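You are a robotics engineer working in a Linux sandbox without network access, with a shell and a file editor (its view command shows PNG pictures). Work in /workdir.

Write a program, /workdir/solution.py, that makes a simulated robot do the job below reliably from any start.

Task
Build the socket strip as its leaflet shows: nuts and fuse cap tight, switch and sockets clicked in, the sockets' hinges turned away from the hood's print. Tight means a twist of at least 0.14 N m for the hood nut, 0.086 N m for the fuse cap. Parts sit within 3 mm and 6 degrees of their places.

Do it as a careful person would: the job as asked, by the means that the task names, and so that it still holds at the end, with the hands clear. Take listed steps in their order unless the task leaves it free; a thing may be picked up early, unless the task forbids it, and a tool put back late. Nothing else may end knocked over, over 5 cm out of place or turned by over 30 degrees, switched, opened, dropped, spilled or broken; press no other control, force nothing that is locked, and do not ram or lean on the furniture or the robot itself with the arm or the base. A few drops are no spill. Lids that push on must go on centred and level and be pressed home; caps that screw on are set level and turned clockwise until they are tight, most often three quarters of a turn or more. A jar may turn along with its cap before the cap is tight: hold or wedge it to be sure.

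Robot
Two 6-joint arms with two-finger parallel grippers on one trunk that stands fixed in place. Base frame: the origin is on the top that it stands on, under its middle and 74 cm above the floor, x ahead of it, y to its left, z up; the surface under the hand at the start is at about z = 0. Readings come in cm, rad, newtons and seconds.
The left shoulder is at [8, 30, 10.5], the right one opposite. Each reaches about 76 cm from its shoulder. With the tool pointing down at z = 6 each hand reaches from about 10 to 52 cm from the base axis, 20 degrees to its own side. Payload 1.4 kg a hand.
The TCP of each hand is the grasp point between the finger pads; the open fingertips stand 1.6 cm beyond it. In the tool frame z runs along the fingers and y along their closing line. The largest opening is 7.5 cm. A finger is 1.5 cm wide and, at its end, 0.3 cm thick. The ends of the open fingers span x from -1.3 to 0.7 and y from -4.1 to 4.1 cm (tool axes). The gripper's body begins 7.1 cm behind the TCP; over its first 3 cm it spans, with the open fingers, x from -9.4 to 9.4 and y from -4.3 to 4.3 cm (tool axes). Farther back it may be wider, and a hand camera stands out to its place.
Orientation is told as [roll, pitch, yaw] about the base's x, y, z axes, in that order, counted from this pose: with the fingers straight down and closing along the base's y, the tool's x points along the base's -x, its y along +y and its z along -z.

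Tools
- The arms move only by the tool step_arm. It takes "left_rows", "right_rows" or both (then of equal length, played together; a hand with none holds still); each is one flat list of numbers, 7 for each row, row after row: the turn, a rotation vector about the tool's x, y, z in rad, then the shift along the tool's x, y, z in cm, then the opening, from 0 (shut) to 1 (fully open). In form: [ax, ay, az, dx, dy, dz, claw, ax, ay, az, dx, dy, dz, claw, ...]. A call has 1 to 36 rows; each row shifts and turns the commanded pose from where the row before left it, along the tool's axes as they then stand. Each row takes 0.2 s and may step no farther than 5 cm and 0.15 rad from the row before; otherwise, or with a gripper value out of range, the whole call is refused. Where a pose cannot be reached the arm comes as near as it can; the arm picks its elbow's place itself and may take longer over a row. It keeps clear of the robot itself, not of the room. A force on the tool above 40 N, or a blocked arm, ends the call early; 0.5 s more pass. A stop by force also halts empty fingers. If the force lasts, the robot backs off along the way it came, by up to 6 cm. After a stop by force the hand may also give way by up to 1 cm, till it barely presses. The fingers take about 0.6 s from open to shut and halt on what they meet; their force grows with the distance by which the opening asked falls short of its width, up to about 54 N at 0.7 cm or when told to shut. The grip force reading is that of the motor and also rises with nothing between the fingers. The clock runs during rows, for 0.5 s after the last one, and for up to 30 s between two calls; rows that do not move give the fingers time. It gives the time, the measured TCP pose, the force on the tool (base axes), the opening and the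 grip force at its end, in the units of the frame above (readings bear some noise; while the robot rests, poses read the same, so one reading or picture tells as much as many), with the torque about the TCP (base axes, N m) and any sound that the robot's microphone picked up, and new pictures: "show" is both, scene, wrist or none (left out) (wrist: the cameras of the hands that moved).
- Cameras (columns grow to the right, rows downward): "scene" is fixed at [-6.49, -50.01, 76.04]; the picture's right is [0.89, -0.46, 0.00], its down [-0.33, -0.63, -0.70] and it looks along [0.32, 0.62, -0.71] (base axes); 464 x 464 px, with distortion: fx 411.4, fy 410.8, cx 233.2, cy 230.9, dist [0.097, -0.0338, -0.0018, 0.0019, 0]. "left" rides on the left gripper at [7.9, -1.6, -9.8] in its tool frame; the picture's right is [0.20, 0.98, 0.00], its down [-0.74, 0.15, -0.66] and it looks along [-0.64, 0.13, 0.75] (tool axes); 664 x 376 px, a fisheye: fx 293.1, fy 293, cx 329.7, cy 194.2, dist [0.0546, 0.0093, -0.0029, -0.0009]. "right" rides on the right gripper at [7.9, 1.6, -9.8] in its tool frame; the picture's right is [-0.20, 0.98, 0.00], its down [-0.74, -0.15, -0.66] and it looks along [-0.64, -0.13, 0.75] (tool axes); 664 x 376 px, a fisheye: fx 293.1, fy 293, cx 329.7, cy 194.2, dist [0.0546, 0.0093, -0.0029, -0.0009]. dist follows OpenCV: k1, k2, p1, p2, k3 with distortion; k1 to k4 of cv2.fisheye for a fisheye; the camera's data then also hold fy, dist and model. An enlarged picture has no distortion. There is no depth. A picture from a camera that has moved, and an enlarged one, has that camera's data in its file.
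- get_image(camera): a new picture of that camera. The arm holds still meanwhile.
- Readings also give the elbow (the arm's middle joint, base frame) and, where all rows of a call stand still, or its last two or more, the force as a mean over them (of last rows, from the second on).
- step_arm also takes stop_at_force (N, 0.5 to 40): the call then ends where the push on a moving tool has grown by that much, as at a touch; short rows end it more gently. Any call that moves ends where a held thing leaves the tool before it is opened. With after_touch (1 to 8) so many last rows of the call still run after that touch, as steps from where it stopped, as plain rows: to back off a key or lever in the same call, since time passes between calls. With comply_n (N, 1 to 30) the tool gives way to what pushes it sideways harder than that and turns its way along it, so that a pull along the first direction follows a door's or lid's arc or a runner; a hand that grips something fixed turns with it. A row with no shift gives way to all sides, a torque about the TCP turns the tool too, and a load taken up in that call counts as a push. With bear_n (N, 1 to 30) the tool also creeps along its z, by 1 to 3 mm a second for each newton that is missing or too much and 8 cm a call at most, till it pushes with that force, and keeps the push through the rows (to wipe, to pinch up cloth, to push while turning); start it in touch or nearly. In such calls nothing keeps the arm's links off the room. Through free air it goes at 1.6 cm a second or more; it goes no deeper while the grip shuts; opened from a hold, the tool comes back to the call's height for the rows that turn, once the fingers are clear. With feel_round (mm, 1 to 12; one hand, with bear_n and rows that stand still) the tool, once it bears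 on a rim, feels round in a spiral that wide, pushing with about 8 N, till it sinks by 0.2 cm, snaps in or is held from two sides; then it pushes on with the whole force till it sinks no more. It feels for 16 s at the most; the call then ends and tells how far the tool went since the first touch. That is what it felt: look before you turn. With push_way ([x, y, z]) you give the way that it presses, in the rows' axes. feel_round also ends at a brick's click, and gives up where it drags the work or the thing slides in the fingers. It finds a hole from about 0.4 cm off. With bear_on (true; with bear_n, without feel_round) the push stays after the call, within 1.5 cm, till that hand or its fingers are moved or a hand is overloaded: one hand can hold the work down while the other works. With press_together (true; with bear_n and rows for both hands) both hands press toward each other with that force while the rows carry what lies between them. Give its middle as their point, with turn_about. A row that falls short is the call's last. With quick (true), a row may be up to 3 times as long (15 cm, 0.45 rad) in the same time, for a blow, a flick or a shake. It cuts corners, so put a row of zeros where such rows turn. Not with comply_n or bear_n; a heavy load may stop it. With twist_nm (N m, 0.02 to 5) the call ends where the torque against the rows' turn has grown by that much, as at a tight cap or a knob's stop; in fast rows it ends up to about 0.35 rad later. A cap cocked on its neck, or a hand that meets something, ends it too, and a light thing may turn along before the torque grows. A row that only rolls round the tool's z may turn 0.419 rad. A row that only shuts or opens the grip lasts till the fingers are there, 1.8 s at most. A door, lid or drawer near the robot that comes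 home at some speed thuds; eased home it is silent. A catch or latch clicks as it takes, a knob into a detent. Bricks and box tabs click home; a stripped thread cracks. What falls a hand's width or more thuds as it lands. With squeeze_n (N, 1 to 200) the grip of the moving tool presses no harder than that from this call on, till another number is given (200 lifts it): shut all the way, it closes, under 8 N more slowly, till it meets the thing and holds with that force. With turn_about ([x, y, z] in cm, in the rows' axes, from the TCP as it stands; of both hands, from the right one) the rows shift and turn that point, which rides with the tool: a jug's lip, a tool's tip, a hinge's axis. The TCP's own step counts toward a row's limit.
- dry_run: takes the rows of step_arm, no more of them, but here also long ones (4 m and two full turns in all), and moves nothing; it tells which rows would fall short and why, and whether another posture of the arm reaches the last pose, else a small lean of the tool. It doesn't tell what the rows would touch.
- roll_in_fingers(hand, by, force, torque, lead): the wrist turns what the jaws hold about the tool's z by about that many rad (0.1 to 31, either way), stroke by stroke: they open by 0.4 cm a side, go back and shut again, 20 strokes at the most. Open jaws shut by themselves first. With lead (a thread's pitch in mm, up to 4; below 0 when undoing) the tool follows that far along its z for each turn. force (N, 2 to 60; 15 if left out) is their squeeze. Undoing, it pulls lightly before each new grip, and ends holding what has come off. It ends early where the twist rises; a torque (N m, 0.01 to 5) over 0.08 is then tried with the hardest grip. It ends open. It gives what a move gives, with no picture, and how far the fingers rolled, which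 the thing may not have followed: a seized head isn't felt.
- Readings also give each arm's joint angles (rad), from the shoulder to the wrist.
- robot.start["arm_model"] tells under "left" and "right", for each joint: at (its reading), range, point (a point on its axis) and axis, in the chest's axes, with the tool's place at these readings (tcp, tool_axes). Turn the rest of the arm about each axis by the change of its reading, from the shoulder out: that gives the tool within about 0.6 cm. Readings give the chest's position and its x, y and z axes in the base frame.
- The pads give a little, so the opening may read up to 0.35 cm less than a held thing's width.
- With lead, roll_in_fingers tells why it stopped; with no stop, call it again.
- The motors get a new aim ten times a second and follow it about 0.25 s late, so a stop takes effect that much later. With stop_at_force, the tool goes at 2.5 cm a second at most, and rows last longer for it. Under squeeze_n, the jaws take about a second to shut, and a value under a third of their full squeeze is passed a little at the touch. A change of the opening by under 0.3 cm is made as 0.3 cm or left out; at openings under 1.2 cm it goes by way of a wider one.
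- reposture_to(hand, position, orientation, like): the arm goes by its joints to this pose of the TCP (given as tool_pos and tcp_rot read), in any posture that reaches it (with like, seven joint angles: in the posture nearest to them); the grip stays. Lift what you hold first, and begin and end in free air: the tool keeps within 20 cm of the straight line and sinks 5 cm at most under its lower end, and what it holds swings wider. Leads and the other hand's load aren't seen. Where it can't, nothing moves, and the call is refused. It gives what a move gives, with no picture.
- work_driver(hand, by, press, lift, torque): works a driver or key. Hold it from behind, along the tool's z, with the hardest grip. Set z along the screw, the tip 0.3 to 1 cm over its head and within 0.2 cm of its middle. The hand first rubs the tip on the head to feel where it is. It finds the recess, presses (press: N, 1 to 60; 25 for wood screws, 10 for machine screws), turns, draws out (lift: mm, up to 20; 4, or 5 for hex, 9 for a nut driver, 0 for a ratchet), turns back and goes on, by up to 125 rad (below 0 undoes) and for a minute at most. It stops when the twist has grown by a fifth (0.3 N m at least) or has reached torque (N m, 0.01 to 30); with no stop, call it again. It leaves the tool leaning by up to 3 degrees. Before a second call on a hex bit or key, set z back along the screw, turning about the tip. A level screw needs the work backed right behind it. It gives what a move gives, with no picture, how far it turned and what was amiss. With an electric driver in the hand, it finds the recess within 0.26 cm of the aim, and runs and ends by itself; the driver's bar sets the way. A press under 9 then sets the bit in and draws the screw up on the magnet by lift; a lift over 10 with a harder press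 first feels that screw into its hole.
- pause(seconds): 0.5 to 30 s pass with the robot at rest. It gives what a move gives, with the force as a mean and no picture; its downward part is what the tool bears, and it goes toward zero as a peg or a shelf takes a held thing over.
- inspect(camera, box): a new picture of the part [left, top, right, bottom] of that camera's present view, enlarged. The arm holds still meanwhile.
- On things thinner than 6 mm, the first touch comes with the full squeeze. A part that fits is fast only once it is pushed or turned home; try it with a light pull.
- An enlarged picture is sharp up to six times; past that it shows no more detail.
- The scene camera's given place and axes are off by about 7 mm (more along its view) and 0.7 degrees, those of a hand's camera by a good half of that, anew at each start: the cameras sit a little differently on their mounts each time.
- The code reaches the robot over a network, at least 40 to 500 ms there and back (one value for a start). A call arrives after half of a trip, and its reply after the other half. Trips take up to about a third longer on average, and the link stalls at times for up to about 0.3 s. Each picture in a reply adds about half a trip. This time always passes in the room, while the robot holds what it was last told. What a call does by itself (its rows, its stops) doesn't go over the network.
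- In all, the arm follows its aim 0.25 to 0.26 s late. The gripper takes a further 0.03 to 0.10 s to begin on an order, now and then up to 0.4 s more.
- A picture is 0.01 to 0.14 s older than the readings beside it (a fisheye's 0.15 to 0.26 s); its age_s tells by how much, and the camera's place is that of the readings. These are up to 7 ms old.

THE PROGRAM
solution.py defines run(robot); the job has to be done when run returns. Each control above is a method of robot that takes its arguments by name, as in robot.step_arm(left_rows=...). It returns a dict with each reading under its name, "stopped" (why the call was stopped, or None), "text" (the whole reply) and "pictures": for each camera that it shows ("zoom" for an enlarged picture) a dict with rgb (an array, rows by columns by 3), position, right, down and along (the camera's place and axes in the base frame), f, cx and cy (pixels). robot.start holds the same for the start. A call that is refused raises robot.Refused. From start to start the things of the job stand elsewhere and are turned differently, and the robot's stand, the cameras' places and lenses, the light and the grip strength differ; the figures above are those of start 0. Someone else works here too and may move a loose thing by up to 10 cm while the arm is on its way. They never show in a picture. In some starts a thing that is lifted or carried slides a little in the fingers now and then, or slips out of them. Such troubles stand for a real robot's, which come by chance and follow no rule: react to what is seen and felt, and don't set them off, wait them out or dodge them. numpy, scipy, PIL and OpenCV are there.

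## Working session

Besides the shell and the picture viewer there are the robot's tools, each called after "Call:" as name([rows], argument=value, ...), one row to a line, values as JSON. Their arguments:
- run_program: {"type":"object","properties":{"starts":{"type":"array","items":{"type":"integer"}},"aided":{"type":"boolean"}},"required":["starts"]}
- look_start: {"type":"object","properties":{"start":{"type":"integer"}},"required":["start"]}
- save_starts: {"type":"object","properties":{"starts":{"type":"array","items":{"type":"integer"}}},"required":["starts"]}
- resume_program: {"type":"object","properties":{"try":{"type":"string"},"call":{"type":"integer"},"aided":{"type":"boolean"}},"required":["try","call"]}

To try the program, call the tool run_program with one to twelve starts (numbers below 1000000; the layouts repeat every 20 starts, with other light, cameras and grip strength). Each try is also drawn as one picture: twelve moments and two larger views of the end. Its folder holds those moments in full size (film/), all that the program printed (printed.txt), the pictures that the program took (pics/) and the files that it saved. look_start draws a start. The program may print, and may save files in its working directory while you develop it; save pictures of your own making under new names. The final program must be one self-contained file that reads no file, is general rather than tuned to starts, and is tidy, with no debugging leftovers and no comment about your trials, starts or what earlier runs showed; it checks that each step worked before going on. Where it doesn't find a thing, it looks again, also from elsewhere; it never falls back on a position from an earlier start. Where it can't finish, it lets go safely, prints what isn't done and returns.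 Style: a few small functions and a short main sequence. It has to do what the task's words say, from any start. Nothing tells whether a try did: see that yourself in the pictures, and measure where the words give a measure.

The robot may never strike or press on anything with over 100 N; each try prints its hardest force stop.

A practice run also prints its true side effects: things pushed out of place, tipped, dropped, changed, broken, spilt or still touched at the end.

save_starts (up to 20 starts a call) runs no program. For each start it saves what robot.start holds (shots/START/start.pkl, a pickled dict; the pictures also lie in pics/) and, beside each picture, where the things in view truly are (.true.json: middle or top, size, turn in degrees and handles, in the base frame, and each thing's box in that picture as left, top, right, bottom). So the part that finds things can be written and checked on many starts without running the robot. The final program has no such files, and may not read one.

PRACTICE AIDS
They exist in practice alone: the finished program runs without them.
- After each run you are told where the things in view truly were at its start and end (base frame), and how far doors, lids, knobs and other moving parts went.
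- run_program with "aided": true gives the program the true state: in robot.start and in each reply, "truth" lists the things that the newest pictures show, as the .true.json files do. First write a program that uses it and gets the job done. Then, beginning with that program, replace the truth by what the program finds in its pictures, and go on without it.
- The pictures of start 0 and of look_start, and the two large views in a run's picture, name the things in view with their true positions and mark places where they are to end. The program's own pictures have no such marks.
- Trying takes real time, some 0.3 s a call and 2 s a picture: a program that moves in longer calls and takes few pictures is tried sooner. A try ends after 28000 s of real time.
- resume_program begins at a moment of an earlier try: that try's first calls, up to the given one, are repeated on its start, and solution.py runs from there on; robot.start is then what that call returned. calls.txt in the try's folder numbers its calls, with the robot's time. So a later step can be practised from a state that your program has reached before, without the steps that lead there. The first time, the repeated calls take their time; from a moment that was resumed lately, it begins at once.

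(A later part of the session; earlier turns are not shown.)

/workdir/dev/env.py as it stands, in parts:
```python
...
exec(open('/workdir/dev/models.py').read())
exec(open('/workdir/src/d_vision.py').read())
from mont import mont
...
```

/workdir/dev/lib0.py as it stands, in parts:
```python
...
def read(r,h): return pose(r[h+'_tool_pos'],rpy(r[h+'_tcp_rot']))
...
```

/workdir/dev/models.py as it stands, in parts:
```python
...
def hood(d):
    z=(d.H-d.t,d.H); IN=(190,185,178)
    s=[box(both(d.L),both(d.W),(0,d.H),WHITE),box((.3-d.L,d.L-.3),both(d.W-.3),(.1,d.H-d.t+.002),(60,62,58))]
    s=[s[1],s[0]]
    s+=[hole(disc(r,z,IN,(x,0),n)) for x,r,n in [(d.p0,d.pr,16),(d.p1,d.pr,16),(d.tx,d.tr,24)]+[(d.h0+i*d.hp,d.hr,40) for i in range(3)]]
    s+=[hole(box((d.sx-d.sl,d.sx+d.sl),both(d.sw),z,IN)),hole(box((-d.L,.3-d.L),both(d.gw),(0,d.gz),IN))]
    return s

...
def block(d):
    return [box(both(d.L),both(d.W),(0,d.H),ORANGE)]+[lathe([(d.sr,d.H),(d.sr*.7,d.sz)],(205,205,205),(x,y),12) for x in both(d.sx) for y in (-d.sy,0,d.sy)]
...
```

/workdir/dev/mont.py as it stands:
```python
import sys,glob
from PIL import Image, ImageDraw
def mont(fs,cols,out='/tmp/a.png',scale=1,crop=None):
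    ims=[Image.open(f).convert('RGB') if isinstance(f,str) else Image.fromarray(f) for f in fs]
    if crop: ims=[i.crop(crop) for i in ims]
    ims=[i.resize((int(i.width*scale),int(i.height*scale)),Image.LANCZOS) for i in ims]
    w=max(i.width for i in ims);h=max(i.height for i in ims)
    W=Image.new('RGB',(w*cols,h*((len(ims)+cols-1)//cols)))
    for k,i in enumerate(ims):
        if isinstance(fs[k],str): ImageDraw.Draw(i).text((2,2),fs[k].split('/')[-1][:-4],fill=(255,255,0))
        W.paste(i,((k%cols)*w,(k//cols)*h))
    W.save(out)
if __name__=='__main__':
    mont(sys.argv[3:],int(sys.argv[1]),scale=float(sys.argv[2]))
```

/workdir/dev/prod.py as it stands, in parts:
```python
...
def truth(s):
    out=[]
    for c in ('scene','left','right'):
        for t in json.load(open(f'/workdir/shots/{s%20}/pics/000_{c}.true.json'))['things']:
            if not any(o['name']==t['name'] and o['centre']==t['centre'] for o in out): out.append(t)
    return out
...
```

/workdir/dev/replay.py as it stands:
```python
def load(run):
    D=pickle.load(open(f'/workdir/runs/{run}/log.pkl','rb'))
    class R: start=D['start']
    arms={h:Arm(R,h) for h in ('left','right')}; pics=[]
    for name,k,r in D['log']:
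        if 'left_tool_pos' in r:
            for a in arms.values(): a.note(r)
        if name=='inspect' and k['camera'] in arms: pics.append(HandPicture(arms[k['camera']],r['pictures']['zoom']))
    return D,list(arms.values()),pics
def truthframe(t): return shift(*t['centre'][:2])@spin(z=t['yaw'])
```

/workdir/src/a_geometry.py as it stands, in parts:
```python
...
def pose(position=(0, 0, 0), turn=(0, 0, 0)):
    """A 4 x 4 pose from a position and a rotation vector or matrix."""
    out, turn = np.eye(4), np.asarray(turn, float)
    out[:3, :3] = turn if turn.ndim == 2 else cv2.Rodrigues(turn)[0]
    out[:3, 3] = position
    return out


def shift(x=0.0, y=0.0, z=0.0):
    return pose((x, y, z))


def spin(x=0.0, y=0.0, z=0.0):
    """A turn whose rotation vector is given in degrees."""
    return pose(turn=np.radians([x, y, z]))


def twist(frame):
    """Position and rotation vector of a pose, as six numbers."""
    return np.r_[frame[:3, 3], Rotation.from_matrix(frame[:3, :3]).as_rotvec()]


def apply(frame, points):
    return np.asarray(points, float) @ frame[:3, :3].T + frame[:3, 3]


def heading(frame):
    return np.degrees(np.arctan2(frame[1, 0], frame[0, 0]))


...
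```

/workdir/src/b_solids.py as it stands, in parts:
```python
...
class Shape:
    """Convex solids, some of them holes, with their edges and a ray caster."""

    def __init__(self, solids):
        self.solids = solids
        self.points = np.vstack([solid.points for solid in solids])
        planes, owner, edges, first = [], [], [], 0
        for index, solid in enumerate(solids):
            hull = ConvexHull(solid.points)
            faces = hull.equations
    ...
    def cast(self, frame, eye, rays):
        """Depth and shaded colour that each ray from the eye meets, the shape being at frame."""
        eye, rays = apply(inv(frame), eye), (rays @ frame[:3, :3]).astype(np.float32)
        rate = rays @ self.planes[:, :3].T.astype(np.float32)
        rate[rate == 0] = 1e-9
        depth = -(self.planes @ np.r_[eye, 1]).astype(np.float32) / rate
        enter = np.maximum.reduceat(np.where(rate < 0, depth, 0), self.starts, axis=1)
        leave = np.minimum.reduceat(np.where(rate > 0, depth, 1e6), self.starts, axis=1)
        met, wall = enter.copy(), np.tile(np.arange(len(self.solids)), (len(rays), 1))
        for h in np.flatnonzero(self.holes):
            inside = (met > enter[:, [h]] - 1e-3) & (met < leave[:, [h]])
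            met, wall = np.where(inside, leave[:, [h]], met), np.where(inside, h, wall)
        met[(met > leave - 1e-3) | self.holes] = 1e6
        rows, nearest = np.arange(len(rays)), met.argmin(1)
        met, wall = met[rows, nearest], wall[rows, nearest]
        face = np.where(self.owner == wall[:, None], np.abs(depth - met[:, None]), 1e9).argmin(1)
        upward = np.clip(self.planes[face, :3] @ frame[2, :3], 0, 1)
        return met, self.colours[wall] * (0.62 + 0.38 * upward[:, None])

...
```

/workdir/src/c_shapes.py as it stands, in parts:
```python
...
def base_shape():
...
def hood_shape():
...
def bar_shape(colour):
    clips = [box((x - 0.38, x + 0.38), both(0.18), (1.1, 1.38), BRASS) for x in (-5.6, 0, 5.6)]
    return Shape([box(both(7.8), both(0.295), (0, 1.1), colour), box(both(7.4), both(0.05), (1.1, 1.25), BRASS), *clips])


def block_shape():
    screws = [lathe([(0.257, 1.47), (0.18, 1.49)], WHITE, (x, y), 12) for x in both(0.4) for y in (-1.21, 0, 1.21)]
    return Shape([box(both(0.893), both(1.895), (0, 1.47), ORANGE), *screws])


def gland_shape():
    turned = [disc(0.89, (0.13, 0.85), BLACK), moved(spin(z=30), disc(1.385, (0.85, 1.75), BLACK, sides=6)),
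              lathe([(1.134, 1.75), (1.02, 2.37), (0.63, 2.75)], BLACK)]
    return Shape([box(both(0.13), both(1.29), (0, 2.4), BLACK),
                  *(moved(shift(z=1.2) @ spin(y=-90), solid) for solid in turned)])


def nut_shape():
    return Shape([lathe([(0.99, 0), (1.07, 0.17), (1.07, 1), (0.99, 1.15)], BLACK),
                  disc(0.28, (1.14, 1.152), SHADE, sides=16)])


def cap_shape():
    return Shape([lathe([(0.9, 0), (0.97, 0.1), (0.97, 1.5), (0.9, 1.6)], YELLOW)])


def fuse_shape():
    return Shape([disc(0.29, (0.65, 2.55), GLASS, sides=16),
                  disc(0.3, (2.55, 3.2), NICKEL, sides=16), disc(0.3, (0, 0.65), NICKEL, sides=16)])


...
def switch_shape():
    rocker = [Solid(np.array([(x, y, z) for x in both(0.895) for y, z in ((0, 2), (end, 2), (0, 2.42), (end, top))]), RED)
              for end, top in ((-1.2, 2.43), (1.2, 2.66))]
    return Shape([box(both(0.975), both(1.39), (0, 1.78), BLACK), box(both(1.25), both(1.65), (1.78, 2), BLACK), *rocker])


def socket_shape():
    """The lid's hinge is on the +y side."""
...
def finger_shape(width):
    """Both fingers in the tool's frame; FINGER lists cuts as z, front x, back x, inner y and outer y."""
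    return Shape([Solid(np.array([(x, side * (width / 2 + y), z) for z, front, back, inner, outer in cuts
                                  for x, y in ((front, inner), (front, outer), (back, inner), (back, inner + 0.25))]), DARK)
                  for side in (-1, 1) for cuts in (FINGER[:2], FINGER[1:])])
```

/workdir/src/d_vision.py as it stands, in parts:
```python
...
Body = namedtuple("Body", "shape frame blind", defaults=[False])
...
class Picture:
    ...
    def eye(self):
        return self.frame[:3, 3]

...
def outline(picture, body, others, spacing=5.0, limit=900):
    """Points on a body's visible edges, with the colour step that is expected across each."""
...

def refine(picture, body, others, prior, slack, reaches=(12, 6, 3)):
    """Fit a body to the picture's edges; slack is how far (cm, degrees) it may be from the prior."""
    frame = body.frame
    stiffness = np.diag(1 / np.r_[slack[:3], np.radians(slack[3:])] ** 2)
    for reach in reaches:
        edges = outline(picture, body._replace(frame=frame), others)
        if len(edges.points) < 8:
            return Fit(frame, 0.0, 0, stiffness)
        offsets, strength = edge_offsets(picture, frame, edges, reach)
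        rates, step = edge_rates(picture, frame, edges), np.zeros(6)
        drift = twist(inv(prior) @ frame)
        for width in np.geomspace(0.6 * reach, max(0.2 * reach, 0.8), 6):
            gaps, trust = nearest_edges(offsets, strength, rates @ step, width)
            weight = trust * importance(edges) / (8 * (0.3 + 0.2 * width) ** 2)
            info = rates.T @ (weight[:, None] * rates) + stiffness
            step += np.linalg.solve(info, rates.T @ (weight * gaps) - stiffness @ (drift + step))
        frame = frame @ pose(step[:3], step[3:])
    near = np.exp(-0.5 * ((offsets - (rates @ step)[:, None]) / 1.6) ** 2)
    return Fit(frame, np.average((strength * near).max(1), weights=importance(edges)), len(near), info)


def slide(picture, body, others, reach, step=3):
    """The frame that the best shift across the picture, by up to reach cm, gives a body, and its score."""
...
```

View /tmp/a.png

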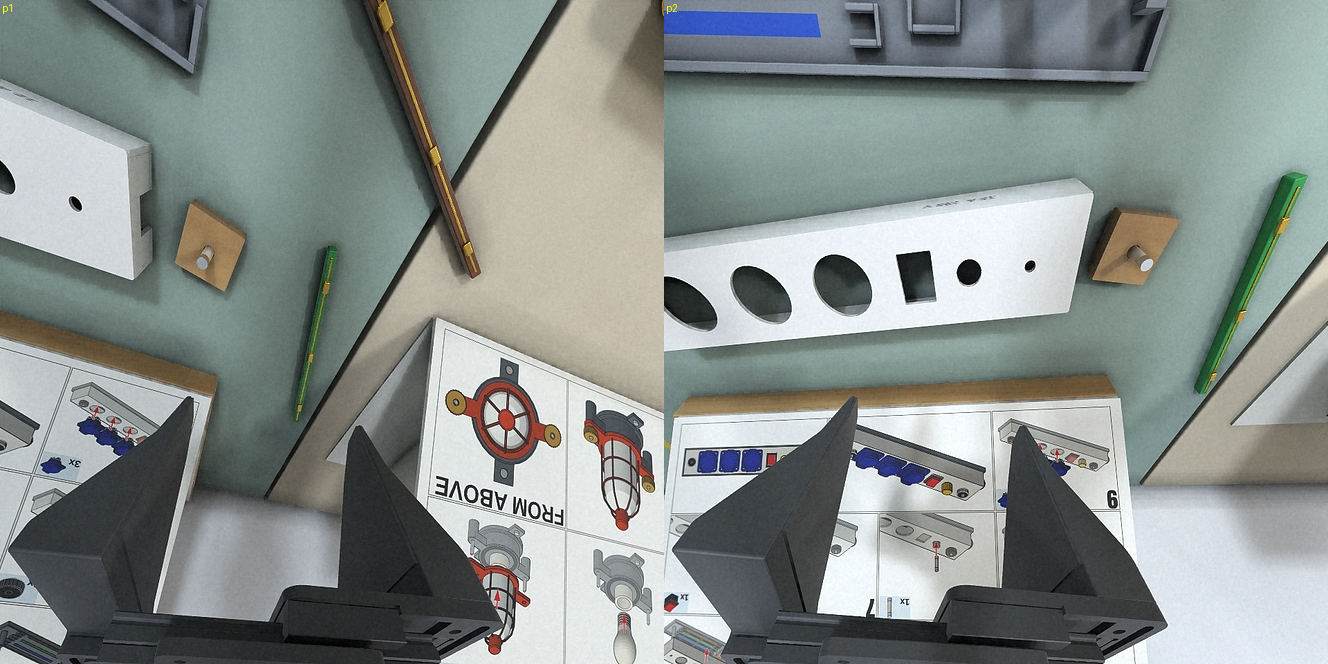

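```bash
cd /workdir
python3 - <<'EOF'
import pickle,cv2,json
D=pickle.load(open('/workdir/runs/007_start1/log.pkl','rb'))
print(type(D),D.keys() if isinstance(D,dict) else len(D))
EOF
ls runs/007_start1/pics | head -60 | tr '\n' ' '; python3 -c "
import json
for c in ('scene',):
  for t in json.load(open('/workdir/shots/1/pics/000_scene.true.json'))['things']: print({k:v for k,v in t.items() if k!='box'})"
```

```text
<class 'dict'> dict_keys(['log', 'start'])
000_left.json 000_left.png 000_right.json 000_right.png 000_scene.json 000_scene.png 002_zoom.json 002_zoom.png 005_zoom.json 005_zoom.png 007_zoom.json 007_zoom.png 010_zoom.json 010_zoom.png 012_zoom.json 012_zoom.png 015_zoom.json 015_zoom.png 017_zoom.json 017_zoom.png 020_zoom.json 020_zoom.png 022_zoom.json 022_zoom.png 025_zoom.json 025_zoom.png 027_zoom.json 027_zoom.png 030_zoom.json 030_zoom.png 032_zoom.json 032_zoom.png 035_zoom.json 035_zoom.png 037_zoom.json 037_zoom.png 040_zoom.json 040_zoom.png 042_zoom.json 042_zoom.png 045_zoom.json 045_zoom.png 047_zoom.json 047_zoom.png 050_zoom.json 050_zoom.png 052_zoom.json 052_zoom.png 055_zoom.json 055_zoom.png 057_zoom.json 057_zoom.png 060_zoom.json 060_zoom.png 062_zoom.json 062_zoom.png 065_zoom.json 065_zoom.png 068_zoom.json 068_zoom.png {'name': 'strip base', 'centre': [33.9, 15.4, 2.9], 'size': [32.3, 6.7, 5.8], 'yaw': -88.0, 'tilt': 0, 'foot_top_z': [0.0, 5.8]}
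{'name': 'brown bus bar', 'centre': [21.5, 36.0, 0.7], 'size': [15.6, 0.6, 1.4], 'yaw': 18.0, 'tilt': 0, 'foot_top_z': [0.0, 1.4]}
{'name': 'green bus bar', 'centre': [49.4, 41.6, 0.7], 'size': [15.6, 0.6, 1.4], 'yaw': 160.0, 'tilt': 0, 'foot_top_z': [0.0, 1.4]}
{'name': 'blue bus bar', 'centre': [29.7, 41.6, 0.7], 'size': [15.6, 0.6, 1.4], 'yaw': -176.0, 'tilt': 0, 'foot_top_z': [0.0, 1.4]}
{'name': 'terminal block', 'centre': [24.0, 21.5, 0.8], 'size': [1.8, 3.8, 1.5], 'yaw': 105.0, 'tilt': 0, 'foot_top_z': [0.0, 1.5]}
{'name': 'strip gland', 'centre': [21.6, 5.7, 1.2], 'size': [2.8, 2.9, 2.4], 'yaw': 4.0, 'tilt': 0, 'foot_top_z': [0.0, 2.4]}
{'name': 'strip hood', 'centre': [43.3, 11.5, 1.9], 'size': [31.6, 6.0, 3.8], 'yaw': -90.0, 'tilt': 0, 'foot_top_z': [0.0, 3.8]}
{'name': 'cartridge fuse', 'centre': [52.4, 21.5, 2.0], 'size': [0.6, 0.6, 3.2], 'yaw': -77.0, 'tilt': 0, 'foot_top_z': [0.4, 3.6]}
{'name': 'hood nut', 'centre': [10.4, 2.7, 0.6], 'size': [2.2, 2.1, 1.2], 'yaw': -179.0, 'tilt': 0, 'foot_top_z': [0.0, 1.2]}
{'name': 'hood nut', 'centre': [15.5, 17.1, 0.6], 'size': [2.2, 2.1, 1.2], 'yaw': 116.0, 'tilt': 0, 'foot_top_z': [0.0, 1.2]}
{'name': 'snap-in socket', 'centre': [41.2, -11.9, 1.8], 'size': [5.0, 5.2, 3.7], 'yaw': 130.0, 'tilt': 0, 'foot_top_z': [0.0, 3.7]}
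{'name': 'snap-in socket', 'centre': [27.1, -16.4, 1.8], 'size': [5.0, 5.2, 3.7], 'yaw': -16.0, 'tilt': 0, 'foot_top_z': [0.0, 3.7]}
{'name': 'snap-in socket', 'centre': [50.6, 14.0, 1.8], 'size': [5.0, 5.2, 3.7], 'yaw': 14.0, 'tilt': 0, 'foot_top_z': [0.0, 3.7]}
{'name': 'rocker switch', 'centre': [30.5, -9.0, 1.4], 'size': [2.5, 3.3, 2.7], 'yaw': 12.0, 'tilt': 0, 'foot_top_z': [0.0, 2.7]}
{'name': 'fuse cap', 'centre': [51.7, -5.8, 0.8], 'size': [2.0, 1.9, 1.6], 'yaw': -51.0, 'tilt': 0, 'foot_top_z': [0.0, 1.6]}
{'name': 'rail nut', 'centre': [40.3, -30.5, 0.9], 'size': [2.2, 2.1, 1.7], 'yaw': -90.0, 'tilt': 0, 'foot_top_z': [0.0, 1.7]}
```

```bash
cd /workdir; ls runs/007_start1/pics/*zoom.png | sed -n '33,38p' > /tmp/l; python3 dev/mont.py 3 0.8 $(cat /tmp/l)
```

```text
(no output)
```

View /tmp/a.png

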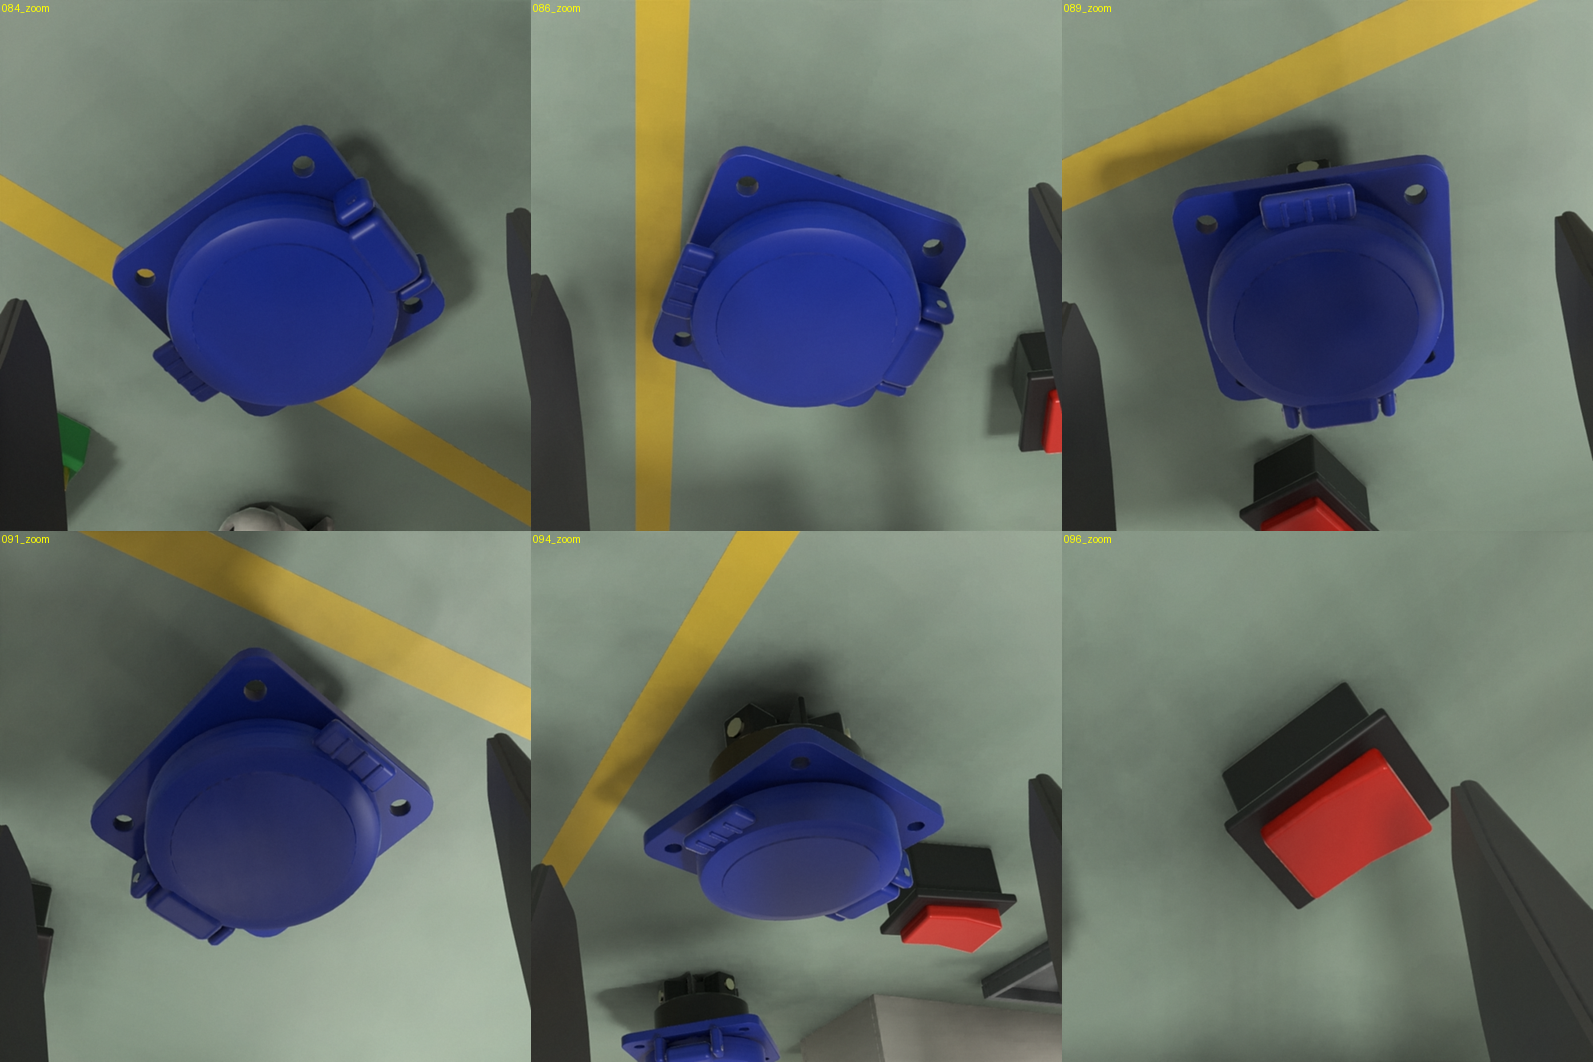

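```bash
cd /workdir; ls runs/012_start3 runs/011_start3; cat runs/012_start3/solution.py 2>/dev/null; head -c 2500 runs/012_start3/printed.txt; head -20 runs/012_start3/calls.txt | cut -c1-250
```

```text
runs/011_start3:
calls.txt
film
film.png
pics
printed.txt
solution.py

runs/012_start3:
calls.txt
film
film.png
log.pkl
pics
printed.txt
solution.py
exec(open('/workdir/dev/prod.py').read())
def run(robot):
    robot=Recorder(robot); L,R=Arm(robot,'left'),Arm(robot,'right')
    def go(a,F):
        q,m=a.solve(F,margin=.06,lever=3)
        if m>2: print('miss',m); return False
        if not a.allows([q]): print('no',F[:3,3]); return False
        if not a.play([q,q]): print('stopped',a.reply['text'][:200])
        return True
    def polar(a,az,r,z,rel): return pointing(a.chain.foot+[r*np.cos(np.radians(az)),r*np.sin(np.radians(az)),z],az+rel)
    for a,views in ((R,[(25,36,15,75),(30,22,16,0),(72,22,16,0)]),(L,[(35,38,15,0),(45,22,16,0),(-5,21,16,0),(-10,40,14,90),(-15,40,14,-80),(-60,22,16,0)])):
        for i,v in enumerate(views):
            if go(a,polar(a,*v)):
                if i==0: a.picture(apply(a.tool,[0,0,0]),5.6)
                a.picture(apply(a.tool,[4.5,0,2]),100)
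        if a is R: go(a,polar(a,0,22,16,0))
    robot.save()
1 0.1 s dry_run
2 3.4 s step_arm
3 3.6 s inspect
4 3.8 s inspect
5 4.1 s dry_run
6 6.7 s step_arm
7 6.9 s inspect
8 7.2 s dry_run
9 9.0 s step_arm
10 9.2 s inspect
11 9.4 s dry_run
12 12.1 s step_arm
13 12.3 s dry_run
14 14.1 s step_arm
15 14.3 s inspect
16 14.5 s inspect
17 14.8 s dry_run
18 16.5 s step_arm
19 16.6 s inspect
20 16.9 s dry_run
```

```bash
cd /workdir; for r in 006_start1 008_start1 009_start1; do echo "== $r"; cat runs/$r/solution.py | head -50; done; tail -30 runs/009_start1/printed.txt | cut -c1-200
```

```text
== 006_start1
import sys; sys.path.insert(0,'/workdir/dev')
from lib0 import *
def run(robot):
    a=Arm(robot,'left'); log=[]
    def snap(boxes):
        for b in boxes:
            r=robot.get_image(camera='left') if b is None else robot.inspect(camera='left',box=b)
            p=list(r['pictures'].values())[0]
            print(b,list(r.keys()),{k:(v.shape if k=='rgb' else v) for k,v in p.items()})
            log.append(dict(r=a.r,p=p,box=b,cmd=a.cmd.copy()))
    a.go(pose([34,24,11],rpy([0,0,0])))
    snap([None,[166,50,498,238],[220,90,440,214],[275,120,386,183],[0,0,332,188],[200,100,400,300],[100,0,564,263]])
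    a.go(pose([34,20,9],rpy([0,0,-1.57])))
    snap([None,[166,50,498,238],[100,0,564,263]])
    a.g=0; a.go(pose([34,12,9],rpy([0,0,-1.57])));a.rows([[0]*7])
    snap([None,[166,50,498,238],[275,120,386,183]])
    pickle.dump(log,open('log.pkl','wb'))
== 008_start1
import sys; sys.path.insert(0,'/workdir/dev')
from lib0 import *
def run(robot):
    a=Arm2(robot,'left'); b=Arm2(robot,'right'); log=[]
    tr={}
    for t in robot.start['truth']: tr.setdefault(t['name'],[]).append(t)
    sc=robot.start['pictures']['scene']
    def view(a,name,P,yaw,z,w,back=3,tilt=0):
        yaw=np.radians(yaw); R=rpy([0,-np.radians(tilt),yaw])
        T=pose([P[0]+back*np.cos(yaw),P[1]+back*np.sin(yaw),z],R)
        if not a.travel(T): print('no',name,P,yaw); return
        p=a.zoom(P,w); log.append(dict(name=name,h=a.h,r=a.r,p=p,cmd=a.cmd.copy()))
    print(robot.dry_run(left_rows=[0,0,0,1,0,0,1])['text'])
    for yaw in (-90,0,70): view(a,'bar',tr['brown bus bar'][0]['centre'],yaw,7,280,back=-1)
    for yaw in (-50,0,50): view(a,'fuse',tr['cartridge fuse'][0]['centre'],yaw,9,111,back=-6,tilt=10)
    a.travel(pose([36,28,12],R0))
    view(a,'leaf',[65,3,12],-35,17,111,back=-24,tilt=40)
    view(a,'leaf',[60,15,7],-15,15,150,back=-20,tilt=30)
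    for yaw,tilt in ((-100,0),(-30,0),(-30,50),(-120+15,0)):
        if a.travel(pose([26,16,14],rpy([0,-np.radians(tilt),np.radians(yaw)]))):
            u,v=project(sc,(a.T@[0,0,-2.5,1])[:3])[0]
            p=robot.inspect(camera='scene',box=[int(u)-39,int(v)-39,int(u)+39,int(v)+39])['pictures']['zoom']
            log.append(dict(name='finger',h='left',r=a.r,p=p,cmd=a.cmd.copy()))
    a.travel(pose([26,16,12],rpy([0,0,-.6])))
    for g in (1,.6,.3,0):
        a.g=g;a.rows([[0]*6+[g]]*2); log.append(dict(name='own',h='left',r=a.r,p=robot.inspect(camera='left',box=[200,110,464,242])['pictures']['zoom'],cmd=a.cmd.copy()))
    a.g=1;a.travel(pose([26,40,12],R0))
    for yaw in (-20,40,100): view(b,'switch',tr['rocker switch'][0]['centre'],yaw,7,130,back=-2)
    view(b,'switch',tr['rocker switch'][0]['centre'],20,7,111,back=-8,tilt=30)
    for yaw in (0,50): view(b,'cap',tr['fuse cap'][0]['centre'],yaw,8,111,back=-6,tilt=15)
    for yaw in (0,40,80): view(b,'socket',tr['snap-in socket'][0]['centre'],yaw,6,111,back=-12,tilt=35)
    pickle.dump(dict(log=log,start=dict(robot.start)),open('log.pkl','wb'))
== 009_start1
import sys; sys.path.insert(0,'/workdir/dev')
from lib0 import *
def run(robot):
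    a=Arm2(robot,'left'); log=[]; rng=np.random.default_rng(0); K=a.K
    def qnow(): return K.ik(a.T,np.array(a.r['left_joint angles'])[J6])[0]
    def play(Q,tag,target):
        q0=qnow(); c0=K.ik(a.cmd,q0)[0]
        a.rows(rows_through(a.cmd,[K.fk(q) for q in Q],1.))
        log.append(dict(tag=tag,q0=q0,c0=c0,Q=np.array(Q),q=qnow(),r=a.r,target=target))
    a.travel(pose([33,12,9],rpy([0,0,-1.4]))); qc=qnow()
    D=np.array([.006,.015,.013,.011,.007,.005])
    for i in range(20):
        q=qnow(); t=q+rng.normal(0,.005,6)+.2*(qc-q); play([t+D*np.sign(t-q)]*2,'step',t)
    for i in range(16):
        q=qnow(); t=qc+rng.normal(0,.005,6); s=rng.choice([-1,1],6)
        play([t-s*(D+.015)]*2+[t+s*(D-.015*k/5) for k in (4,3,2,1,0)],'approach',t)
    for i in range(16):
        t=qc+rng.normal(0,.005,6)
        play([t+D*(-1)**k*A for k,A in enumerate(np.linspace(2,.6,14))]+[t],'dither1',t)
    for i in range(12):
        t=qc+rng.normal(0,.005,6)
        play([t+D*(-1)**k*A for k,A in enumerate(np.linspace(1.8,.6,12)) for _ in (0,1)]+[t],'dither2',t)
    pickle.dump(dict(log=log,start=dict(robot.start)),open('log.pkl','wb'))
```

```bash
cd /workdir; python3 -c "import scipy,cv2,numpy,sys;print(scipy.__version__,cv2.__version__,numpy.__version__,sys.version)"
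cp -r src /tmp/src_old; mkdir -p dev/old; cp -r src dev/old/src1
cat > src/e_arm.py <<'EOF'
# ---------------------------------------------------------------- arms

JOINTS = [0, 1, 3, 4, 5, 6]
DOWN = spin(y=180)
WIDEST = 7.5
DRAG = np.array([0.0045, 0.012, 0.0085, 0.006, 0.005, 0.005])  # rad by which friction keeps each joint behind


class Failure(Exception):
    """A step did not work."""


def pointing(position, yaw=0.0, tilt=0.0):
    """A tool pose with the fingers down, facing yaw, and tilted forward by tilt."""
    return shift(*position) @ spin(z=yaw) @ spin(y=-tilt) @ DOWN


class Chain:
    """The kinematics of one arm: a swivel, three joints in an upright plane, and a wrist that leans and rolls."""

    def __init__(self, start, hand):
        model, chest = start["arm_model"][hand], np.array(start["chest position"])
        self.zero, self.points, self.axes = (np.array(model[key])[JOINTS] for key in ("at", "point", "axis"))
        self.points = self.points + chest
        self.axes /= norm(self.axes, axis=1, keepdims=True)
        self.low, self.high = np.array(model["range"])[JOINTS].T
        self.home = pose(model["tcp"] + chest, Rotation.from_matrix(np.transpose(model["tool_axes"])).as_matrix())
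        self.foot = self.points[0] * [1, 1, 0]
        lean, roll = apply(inv(self.home), self.points[4:])
        self.wrist = np.r_[roll[:2], lean[2]]
        self.links = norm(np.diff([*self.points[1:4], apply(self.home, self.wrist)], axis=0), axis=1)
        self.shoulder = complex(self.points[1, 2], norm((self.points[1] - self.foot)[:2]))
        self.signs = np.sign(self.axes[range(6), [2, 1, 1, 1, 0, 2]])
        self.datum = self.zero - self.signs * self.bends(self.home)

    def motion(self, angles):
        """The tool's pose and how each joint shifts and turns it."""
        turn, offset, axes, points = np.eye(3), np.zeros(3), np.zeros((6, 3)), np.zeros((6, 3))
        for i, angle in enumerate(angles - self.zero):
            axes[i], points[i] = turn @ self.axes[i], turn @ self.points[i] + offset
            turn = turn @ cv2.Rodrigues(self.axes[i] * angle)[0]
            offset = points[i] - turn @ self.points[i]
        frame = pose(offset, turn) @ self.home
        return frame, np.vstack([np.cross(axes, frame[:3, 3] - points).T, axes.T])

    def tool(self, angles):
        return self.motion(angles)[0]

    def bends(self, frame):
        """The angles between the links that put the tool at the frame; not numbers if it is too far."""
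        x, y, z = apply(frame, self.wrist) - self.foot
        swivel = np.arctan2(y, x)
        turn = pose(turn=(0, 0, -swivel)) @ frame @ DOWN
        pitch, lean, roll = np.arctan2(turn[0, 2], turn[2, 2]), -np.arcsin(turn[1, 2]), np.arctan2(*turn[1, :2])
        upper, fore, hand = self.links
        span = complex(z, np.hypot(x, y)) + hand * np.exp(1j * pitch) - self.shoulder
        cosine = (abs(span) ** 2 - upper ** 2 - fore ** 2) / (2 * upper * fore)
        elbow = np.arccos(cosine) if abs(cosine) < 0.98 else np.nan
        rise = np.angle(span) - np.angle(upper + fore * np.exp(1j * elbow))
        return np.array([swivel, rise, elbow, pitch - rise - elbow, lean, roll])

    def solve(self, frame):
        return self.datum + self.signs * self.bends(frame)

    def polish(self, frame, angles):
        """Bring angles that nearly give the frame right onto it."""
        now, rates = self.motion(angles)
        miss = np.r_[frame[:3, 3] - now[:3, 3], cv2.Rodrigues(frame[:3, :3] @ now[:3, :3].T)[0].ravel()]
        return angles + np.linalg.solve(rates, miss)


class Arm:
    """One arm with its camera. Its error, six joint offsets and a shift, is found by looking."""

    def __init__(self, robot, hand):
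        self.robot, self.hand, self.chain = robot, hand, Chain(robot.start, hand)
        self.lens = robot.start["pictures"][hand]
        self.error, self.opening, self.load, self.grip = np.zeros(9), WIDEST, None, None
        self.note(robot.start)
        self.aim = self.read.copy()
        axes = Rotation.from_matrix(np.transpose([self.lens[key] for key in ("right", "down", "along")]))
        self.mount = inv(self.tool) @ pose(self.lens["position"], axes.as_matrix())

    def note(self, reply):
        self.reply = reply
        turn = Rotation.from_euler("xyz", self.reading("tcp_rot")).as_matrix()
        frame = pose(self.reading("tool_pos"), turn) @ DOWN
        self.read = self.chain.polish(frame, np.array(self.reading("joint angles"))[JOINTS])

    def reading(self, name):
        return self.reply[f"{self.hand}_{name}"]

    def tool_at(self, angles):
        """Where the tool truly is at these readings."""
        return shift(*self.error[6:]) @ self.chain.tool(angles + self.error[:6])

    @property
    def tool(self):
        return self.tool_at(self.read)

    @property
    def width(self):
        return self.reading("gripper_width")

    def solve(self, frame):
        """The readings at which the tool is truly at the frame."""
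        frame = shift(*-self.error[6:]) @ frame
        return self.chain.polish(frame, self.chain.solve(frame)) - self.error[:6]

    def room(self, frame):
        """By how many rad the joints stay within their limits with the tool at the frame."""
        angles = self.chain.solve(shift(*-self.error[6:]) @ frame) - self.error[:6]
        room = np.minimum(angles - self.chain.low, self.chain.high - angles).min()
        return -1.0 if np.isnan(room) else room

    def rows(self, route, pace=1.0):
        """Rows that take the aim through a list of joint angles, and the aim after each."""
        rows, aims, here = [], [self.aim], self.chain.tool(self.aim)
        for goal in route:
            begin, goal = aims[-1], np.clip(goal, self.chain.low + 0.003, self.chain.high - 0.003)
            for count in itertools.count(max(1, int(np.abs(goal - begin).max() / 0.2 / pace))):
                stops = np.linspace(begin, goal, count + 1)[1:]
                frames = [here, *map(self.chain.tool, stops)]
                steps = [twist(inv(a) @ b) for a, b in zip(frames, frames[1:])]
                if max(max(norm(step[:3]) / 4.8, norm(step[3:]) / 0.148) for step in steps) < pace:
                    break
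            rows += [[*step[3:], *step[:3], self.opening / WIDEST] for step in steps]
            aims, here = aims + list(stops), frames[-1]
        return np.array(rows), aims[1:]

    def allows(self, route):
        """Whether the robot can follow the route without meeting itself."""
        rows = self.rows(route, pace=3)[0]
        return "fall short" not in self.robot.dry_run(**{self.hand + "_rows": rows.ravel().tolist()})["text"]

    def play(self, route, pace=1.0, **options):
        """Follow the route; returns whether it ran to its end."""
        rows, aims = self.rows(route, pace)
        for first in range(0, len(rows), 36):
            self.note(self.robot.step_arm(**{self.hand + "_rows": rows[first:first + 36].ravel().tolist()}, **options))
            self.aim = aims[first:first + 36][-1]
            if self.reply["stopped"] or "out of reach" in self.reply["text"]:
                self.aim = self.read.copy()
                return False
        return True

    def picture(self, point, radius):
        """An enlarged picture of what lies within the radius round a point."""
        seen = apply(inv(self.tool @ self.mount), point)
        lens = self.lens
        matrix = np.array([[lens["f"], 0, lens["cx"]], [0, lens["fy"], lens["cy"]], [0, 0, 1]])
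        middle = cv2.fisheye.projectPoints(seen[None, None], np.zeros(3), np.zeros(3), matrix, np.array(lens["dist"]))[0]
        half = np.clip(lens["f"] * np.arctan(radius / norm(seen)), 56, 230) * np.array([1, 0.5])
        middle = np.clip(middle.ravel(), half, lens["rgb"].shape[1::-1] - half)
        reply = self.robot.inspect(camera=self.hand, box=np.r_[middle - half, middle + half].astype(int).tolist())
        return HandPicture(self, reply["pictures"]["zoom"])


class HandPicture(Picture):
    """A picture from a hand's camera, whose place follows the arm's calibration."""

    def __init__(self, arm, data):
        super().__init__(data, None)
        self.arm, self.read, self.width = arm, arm.read, round(arm.width, 1)
        self.update()

    def update(self):
        self.tool = self.arm.tool_at(self.read)
        self.frame = self.tool @ self.arm.mount
        self.fingers = Body(finger_shape(self.width), self.tool, blind=True)
EOF
cat > /tmp/t3.py <<'EOF'
exec(open('/workdir/dev/prod.py').read())
rng=np.random.default_rng(0)
for s in (0,3,12):
  S=pickle.load(open(f'/workdir/shots/{s}/start.pkl','rb'))
  for h in ('left','right'):
    c=Chain(S,h); E=[];E2=[]
    t=time.time()
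    for i in range(300):
        q=np.array([rng.uniform(-1.5,1.5),rng.uniform(0,1),rng.uniform(.6,1.8),rng.uniform(.5,1.5),rng.uniform(1.1,2),rng.uniform(-2,2)])
        F=c.tool(q); a=c.solve(F); E.append(a-q); E2.append(c.polish(F,a)-q)
    t=time.time()
    for i in range(1000): c.solve(F)
    print(np.nanmax(np.abs(E),0),np.nanmax(np.abs(E2)),np.isnan(E).any(1).sum(),time.time()-t,c.wrist,c.links)
EOF
python3 /tmp/t3.py
```

```text
1.16.1 4.12.0 2.3.5 3.13.15 (main, Aug  5 2026, 12:25:43) [GCC 15.3.0]
[0.    0.    0.001 0.001 0.    0.   ] 6.079401172809362e-06 0 0.025224685668945312 [ -4.398  -0.005 -16.636] [26.399 25.229  7.4  ]
[0. 0. 0. 0. 0. 0.] 1.5760744526027715e-05 0 0.027491331100463867 [ -4.402   0.002 -16.622] [26.405 25.223  7.405]
[0. 0. 0. 0. 0. 0.] 1.393124995041628e-05 0 0.02625894546508789 [ -4.399  -0.004 -16.632] [26.407 25.218  7.397]
[0. 0. 0. 0. 0. 0.] 7.313086946680869e-06 0 0.025518417358398438 [ -4.405   0.004 -16.63 ] [26.405 25.224  7.396]
[0.    0.    0.001 0.    0.    0.   ] 2.115638778410478e-05 0 0.02494668960571289 [ -4.408  -0.003 -16.634] [26.403 25.221  7.394]
[0.    0.    0.001 0.    0.    0.   ] 3.388647571922476e-05 0 0.025141477584838867 [ -4.392   0.003 -16.629] [26.397 25.229  7.396]
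```

```bash
cd /workdir; python3 - <<'EOF'
import re
p='src/d_vision.py'; s=open(p).read()
s=s.replace('''def refine(picture, body, others, prior, slack, reaches=(12, 6, 3)):
    """Fit a body to the picture's edges; slack is how far (cm, degrees) it may be from the prior."""
    frame = body.frame
    stiffness = np.diag(1 / np.r_[slack[:3], np.radians(slack[3:])] ** 2)
''','''def leeway(shifts, turns):
    """The covariance of a pose that may be off by so many cm and degrees along and about its axes."""
    return np.diag(np.r_[np.ones(3) * shifts, np.ones(3) * np.radians(turns)] ** 2)


def refine(picture, body, others, prior, spread, reaches=(12, 6, 3)):
    """Fit a body to the picture's edges; spread is the covariance of its pose about the prior."""
    frame, stiffness = body.frame, inv(spread)
''')
open(p,'w').write(s)
p='src/b_solids.py'; s=open(p).read()
s=s.replace('''    """Convex solids, some of them holes, with their edges and a ray caster."""''','''    """Convex solids with their edges and a ray caster. A hole is cut out of the solids before it."""''')
s=s.replace('''            inside = (met > enter[:, [h]] - 1e-3) & (met < leave[:, [h]])
            met, wall = np.where(inside, leave[:, [h]], met), np.where(inside, h, wall)
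''','''            inside = (met[:, :h] > enter[:, [h]] - 1e-3) & (met[:, :h] < leave[:, [h]])
            met[:, :h], wall[:, :h] = np.where(inside, leave[:, [h]], met[:, :h]), np.where(inside, h, wall[:, :h])
''')
s+='''
    def distance(self, points):
        """About how far each point, in the shape's frame, is outside it."""
        heights = np.maximum.reduceat(points @ self.planes[:, :3].T + self.planes[:, 3], self.starts, axis=1)
        return heights[:, ~self.holes].min(1)
'''
open(p,'w').write(s)
EOF
cat > src/f_parts.py <<'EOF'
# ---------------------------------------------------------------- the parts and where they are


class Part:
    """A part of the kit. It is at frame; seat is its place on the strip, and it looks the same each symmetry degrees."""

    def __init__(self, kind, shape, symmetry, seat=None, name=None):
        self.kind, self.name, self.shape, self.symmetry, self.seat = kind, name or kind, shape, symmetry, seat
        self.low, self.high = shape.points.min(0), shape.points.max(0)
        self.radius = norm(shape.points[:, :2], axis=1).max()
        self.frame = None

    @property
    def body(self):
        return Body(self.shape, self.frame)

    @property
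    def middle(self):
        return apply(self.frame, (self.low + self.high) / 2)


def kit():
    """The parts in the order in which the leaflet puts them on the base."""
    bars = [Part("bar", bar_shape(colour), 180, shift(4.2, y, 0.3), f"{name} bar") for name, (y, colour) in LANES.items()]
    return [*bars,
            Part("gland", gland_shape(), 360, shift(-15, 0, 0.3)),
            Part("block", block_shape(), 180, shift(SWITCH_X, 0, 0.3)),
            Part("hood", hood_shape(), 360, shift(z=0.3)),
            *(Part("nut", nut_shape(), 0, shift(x, 0, 4.1)) for x in STUDS),
            Part("fuse", fuse_shape(), 0, shift(TUBE, 0, 2.0)),
            Part("cap", cap_shape(), 0, shift(TUBE, 0, 4.1)),
            Part("switch", switch_shape(), 360, shift(SWITCH_X, 0, 2.32)),
            *(Part("socket", socket_shape(), 360, shift(x, 0, 1.9)) for x in SOCKET_XS)]


def flat(frame):
    return shift(*frame[:2, 3]) @ spin(z=heading(frame))


class Calibration:
    """A Kalman filter over the arms' errors and the places of the parts that lie on the table."""

    def __init__(self, arms, parts):
        self.arms = arms
        self.rows = {arm: slice(9 * i, 9 * i + 9) for i, arm in enumerate(arms)}
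        self.rows.update({part: slice(18 + 3 * i, 21 + 3 * i) for i, part in enumerate(parts)})
        self.spread = np.zeros((18 + 3 * len(parts),) * 2)
        self.last = {arm: arm.read for arm in arms}
        for arm in arms:
            # In the posture that an arm starts in, its offsets turn the tool but hardly shift it.
            causes = np.eye(9)
            causes[6:, :6] = -arm.chain.motion(arm.read)[1][:3]
            causes *= [0.01, 0.02, 0.025, 0.06, 0.03, 0.04, 0.3, 0.2, 0.25]
            self.spread[self.rows[arm], self.rows[arm]] = causes @ causes.T
        for part in parts:
            self.forget(part)

    def forget(self, part, distance=1.0, degrees=8.0):
        rows = self.rows[part]
        self.spread[rows], self.spread[:, rows] = 0, 0
        self.spread[rows, rows] = np.diag(np.square([distance, distance, np.radians(degrees)]))

    def expect(self, picture, part):
        """How the part's pose as seen changes with the filter's numbers, and that pose's covariance."""
        arm = picture.arm
        own = self.rows[arm].start + np.arange(6)
        self.spread[own, own] += 0.002 ** 2 * np.minimum(norm(picture.read - self.last[arm]), 1)
        self.last[arm] = picture.read
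        motion = arm.chain.motion(picture.read + arm.error[:6])[1]
        shifts = motion[:3] + np.cross(motion[3:].T, part.frame[:3, 3] - picture.tool[:3, 3]).T
        back = part.frame[:3, :3].T
        rates = np.zeros((6, len(self.spread)))
        rates[:, self.rows[arm]] = -np.block([[back @ shifts, back], [back @ motion[3:], np.zeros((3, 3))]])
        rates[[0, 1, 5], self.rows[part]] = np.eye(3)
        ray = np.r_[apply(inv(part.frame), picture.eye) * 0.015 / part.radius, 0, 0, 0]
        return rates, rates @ self.spread @ rates.T + np.outer(ray, ray) + leeway(0.06, 0.2 + 1 / part.radius)

    def learn(self, picture, part, fit):
        rates, spread = self.expect(picture, part)
        gain = self.spread @ rates.T @ inv(spread)
        change = gain @ twist(inv(part.frame) @ fit.frame)
        self.spread -= gain @ (spread - inv(fit.info)) @ gain.T
        for thing, rows in self.rows.items():
            if thing in self.arms:
                thing.error = thing.error + change[rows]
            elif thing.frame is not None:
                thing.frame = thing.frame @ pose([*change[rows][:2], 0], [0, 0, change[rows][2]])
        picture.update()


def find_fingers(picture):
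    """Correct the place of a hand's camera by where the fingers show in its picture."""
    fingers = picture.fingers._replace(blind=False)
    _, frame = slide(picture, fingers, [], 1.3)
    fit = refine(picture, fingers._replace(frame=frame), [], frame, leeway(0.6, 0.3), (20, 12, 6, 3))
    if fit.quality > 0.4:
        picture.arm.mount = inv(fit.frame) @ picture.frame
    return fit.quality
EOF
cat > /tmp/t1.py <<'EOF'
exec(open('/workdir/dev/prod.py').read()); exec(open('/workdir/dev/replay.py').read())
for s in (0,2,5,7,9,12,17,19):
    D,arms,pics=load(f'013_start{s}'); T={t['name']:t for t in truth(s)}
    for p in (pics[1],pics[-1]): q=find_fingers(p)
    base=Part('base',base_shape(),360); hood=Part('hood',hood_shape(),360)
    for a in arms: a.note(D['start'])
    cal=Calibration(arms,[base,hood])
    TF=[truthframe(T['strip base']),truthframe(T['strip hood'])]; base.frame,hood.frame=[F@shift(.7,-.5)@spin(z=3) for F in TF]; Q=[]
    t=time.time()
    for p in pics:
      for k,(part,other) in enumerate(((base,hood),(hood,base))):
        p.update(); _,S=cal.expect(p,part); oth=[p.fingers,other.body]
        if len(outline(p,part.body,oth).points)<120: continue
        sc,F=slide(p,part.body,oth,min(2.5*np.sqrt(np.diag(S)[:3].max()),5))
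        f=refine(p,Body(part.shape,F),oth,part.frame,S,(20,12,6,3)); Q.append(f.quality)
        if f.quality>.5: cal.learn(p,part,f)
    print(s,round(time.time()-t),np.round(Q,1)); print('   ',[twist(inv(F)@b.frame)[[0,1,5]] for F,b in zip(TF,(base,hood))],arms[0].error,arms[1].error)
EOF
python3 /tmp/t1.py
```

```text
0 4 [0.8 0.8 0.8 0.9 0.7 0.7 0.8 0.8 0.7 0.9 0.8 0.8 0.8 0.9 0.8 0.9 0.8 0.9 0.8 0.6 0.8 0.8 0.8 0.9 0.9]
    [array([ 0.07 , -0.103,  0.008]), array([ 0.079, -0.095, -0.   ])] [ 0.009 -0.003 -0.009  0.011  0.029  0.021 -0.04  -0.213 -0.283] [ 0.007  0.002 -0.016 -0.     0.002 -0.037 -0.365  0.062 -0.368]
2 3 [0.8 0.8 0.9 0.9 0.7 0.7 0.5 0.7 0.7 0.8 0.7 0.8 0.8 0.8 0.8 0.9 0.8 0.8 0.6 0.8 0.6 0.4 0.8 0.8 0.9 0.9]
    [array([-0.097,  0.045, -0.003]), array([ 0.089, -0.071, -0.008])] [-0.003  0.001 -0.033 -0.073 -0.001  0.017 -2.462 -0.049 -0.512] [ 0.002  0.001 -0.007  0.036 -0.013 -0.067  0.729  0.161 -0.33 ]
5 3 [0.8 0.8 0.9 0.9 0.7 0.8 0.4 0.8 0.8 0.9 0.8 0.9 0.8 0.9 0.8 0.9 0.8 0.9 0.7 0.7 0.7 0.8 0.9 0.9 0.9]
    [array([0.048, 0.001, 0.001]), array([ 0.042, -0.009,  0.005])] [ 0.002 -0.003 -0.012  0.021  0.001  0.045  0.265  0.122 -0.454] [ 0.011 -0.001 -0.001  0.07   0.037  0.024  1.405  0.287 -0.585]
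7 3 [0.9 0.9 0.9 0.9 0.7 0.8 0.4 0.9 0.7 0.9 0.8 0.9 0.8 0.9 0.8 0.9 0.8 0.9 0.8 0.7 0.9 0.8 0.9 0.9 0.9]
    [array([ 0.045, -0.026,  0.001]), array([-0.018, -0.008,  0.011])] [-0.001 -0.002 -0.008  0.     0.006 -0.016 -0.187 -0.256 -0.259] [ 0.006  0.002  0.     0.108  0.006  0.074  2.322 -0.179 -0.87 ]
9 3 [0.8 0.8 0.9 0.9 0.6 0.6 0.8 0.7 0.8 0.8 0.8 0.8 0.8 0.8 0.9 0.8 0.8 0.8 0.7 0.8 0.8 0.8 0.8 0.8]
    [array([-0.02 , -0.255, -0.002]), array([ 0.031, -0.182,  0.007])] [-0.009 -0.006 -0.002  0.015 -0.028 -0.012  0.114  0.202 -0.176] [ 0.008  0.009 -0.005 -0.01   0.02  -0.018 -0.643  0.235  0.022]
12 3 [0.9 0.9 0.9 0.9 0.6 0.7 0.8 0.8 1.  0.8 0.9 0.8 0.9 0.9 0.8 0.8 0.8 0.9 0.8 0.8 0.9 0.8 0.9]
    [array([ 0.004, -0.056,  0.007]), array([-0.023,  0.028,  0.001])] [ 0.004  0.007 -0.055  0.16   0.037  0.012  2.683 -0.576 -1.549] [ 0.006  0.002  0.002 -0.046  0.015 -0.036 -1.214  0.316  0.158]
17 3 [0.8 0.8 0.9 0.9 0.6 0.4 0.8 0.7 0.8 0.8 0.8 0.8 0.7 0.8 0.8 0.9 0.8 0.7 0.8 0.7 0.8 0.8 0.8 0.9]
    [array([0.072, 0.036, 0.003]), array([-0.059, -0.052,  0.007])] [ 0.002 -0.005 -0.02   0.04  -0.007 -0.003  0.583 -0.008 -0.659] [ 0.01  -0.005 -0.001  0.057 -0.002  0.024  1.203 -0.224 -0.563]
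19 3 [0.8 0.7 0.7 0.8 0.6 0.8 0.6 0.8 0.9 0.9 0.7 0.8 0.8 0.8 0.8 0.8 0.9 0.8 0.8 0.8 0.8 0.8 0.8 0.8 0.8]
    [array([ 0.037, -0.038, -0.009]), array([ 0.046, -0.028, -0.002])] [ 0.006 -0.006 -0.002  0.034  0.008 -0.009  0.79  -0.058 -0.393] [ 0.011  0.009 -0.006 -0.045  0.024 -0.009 -1.368  0.081 -0.01 ]
```

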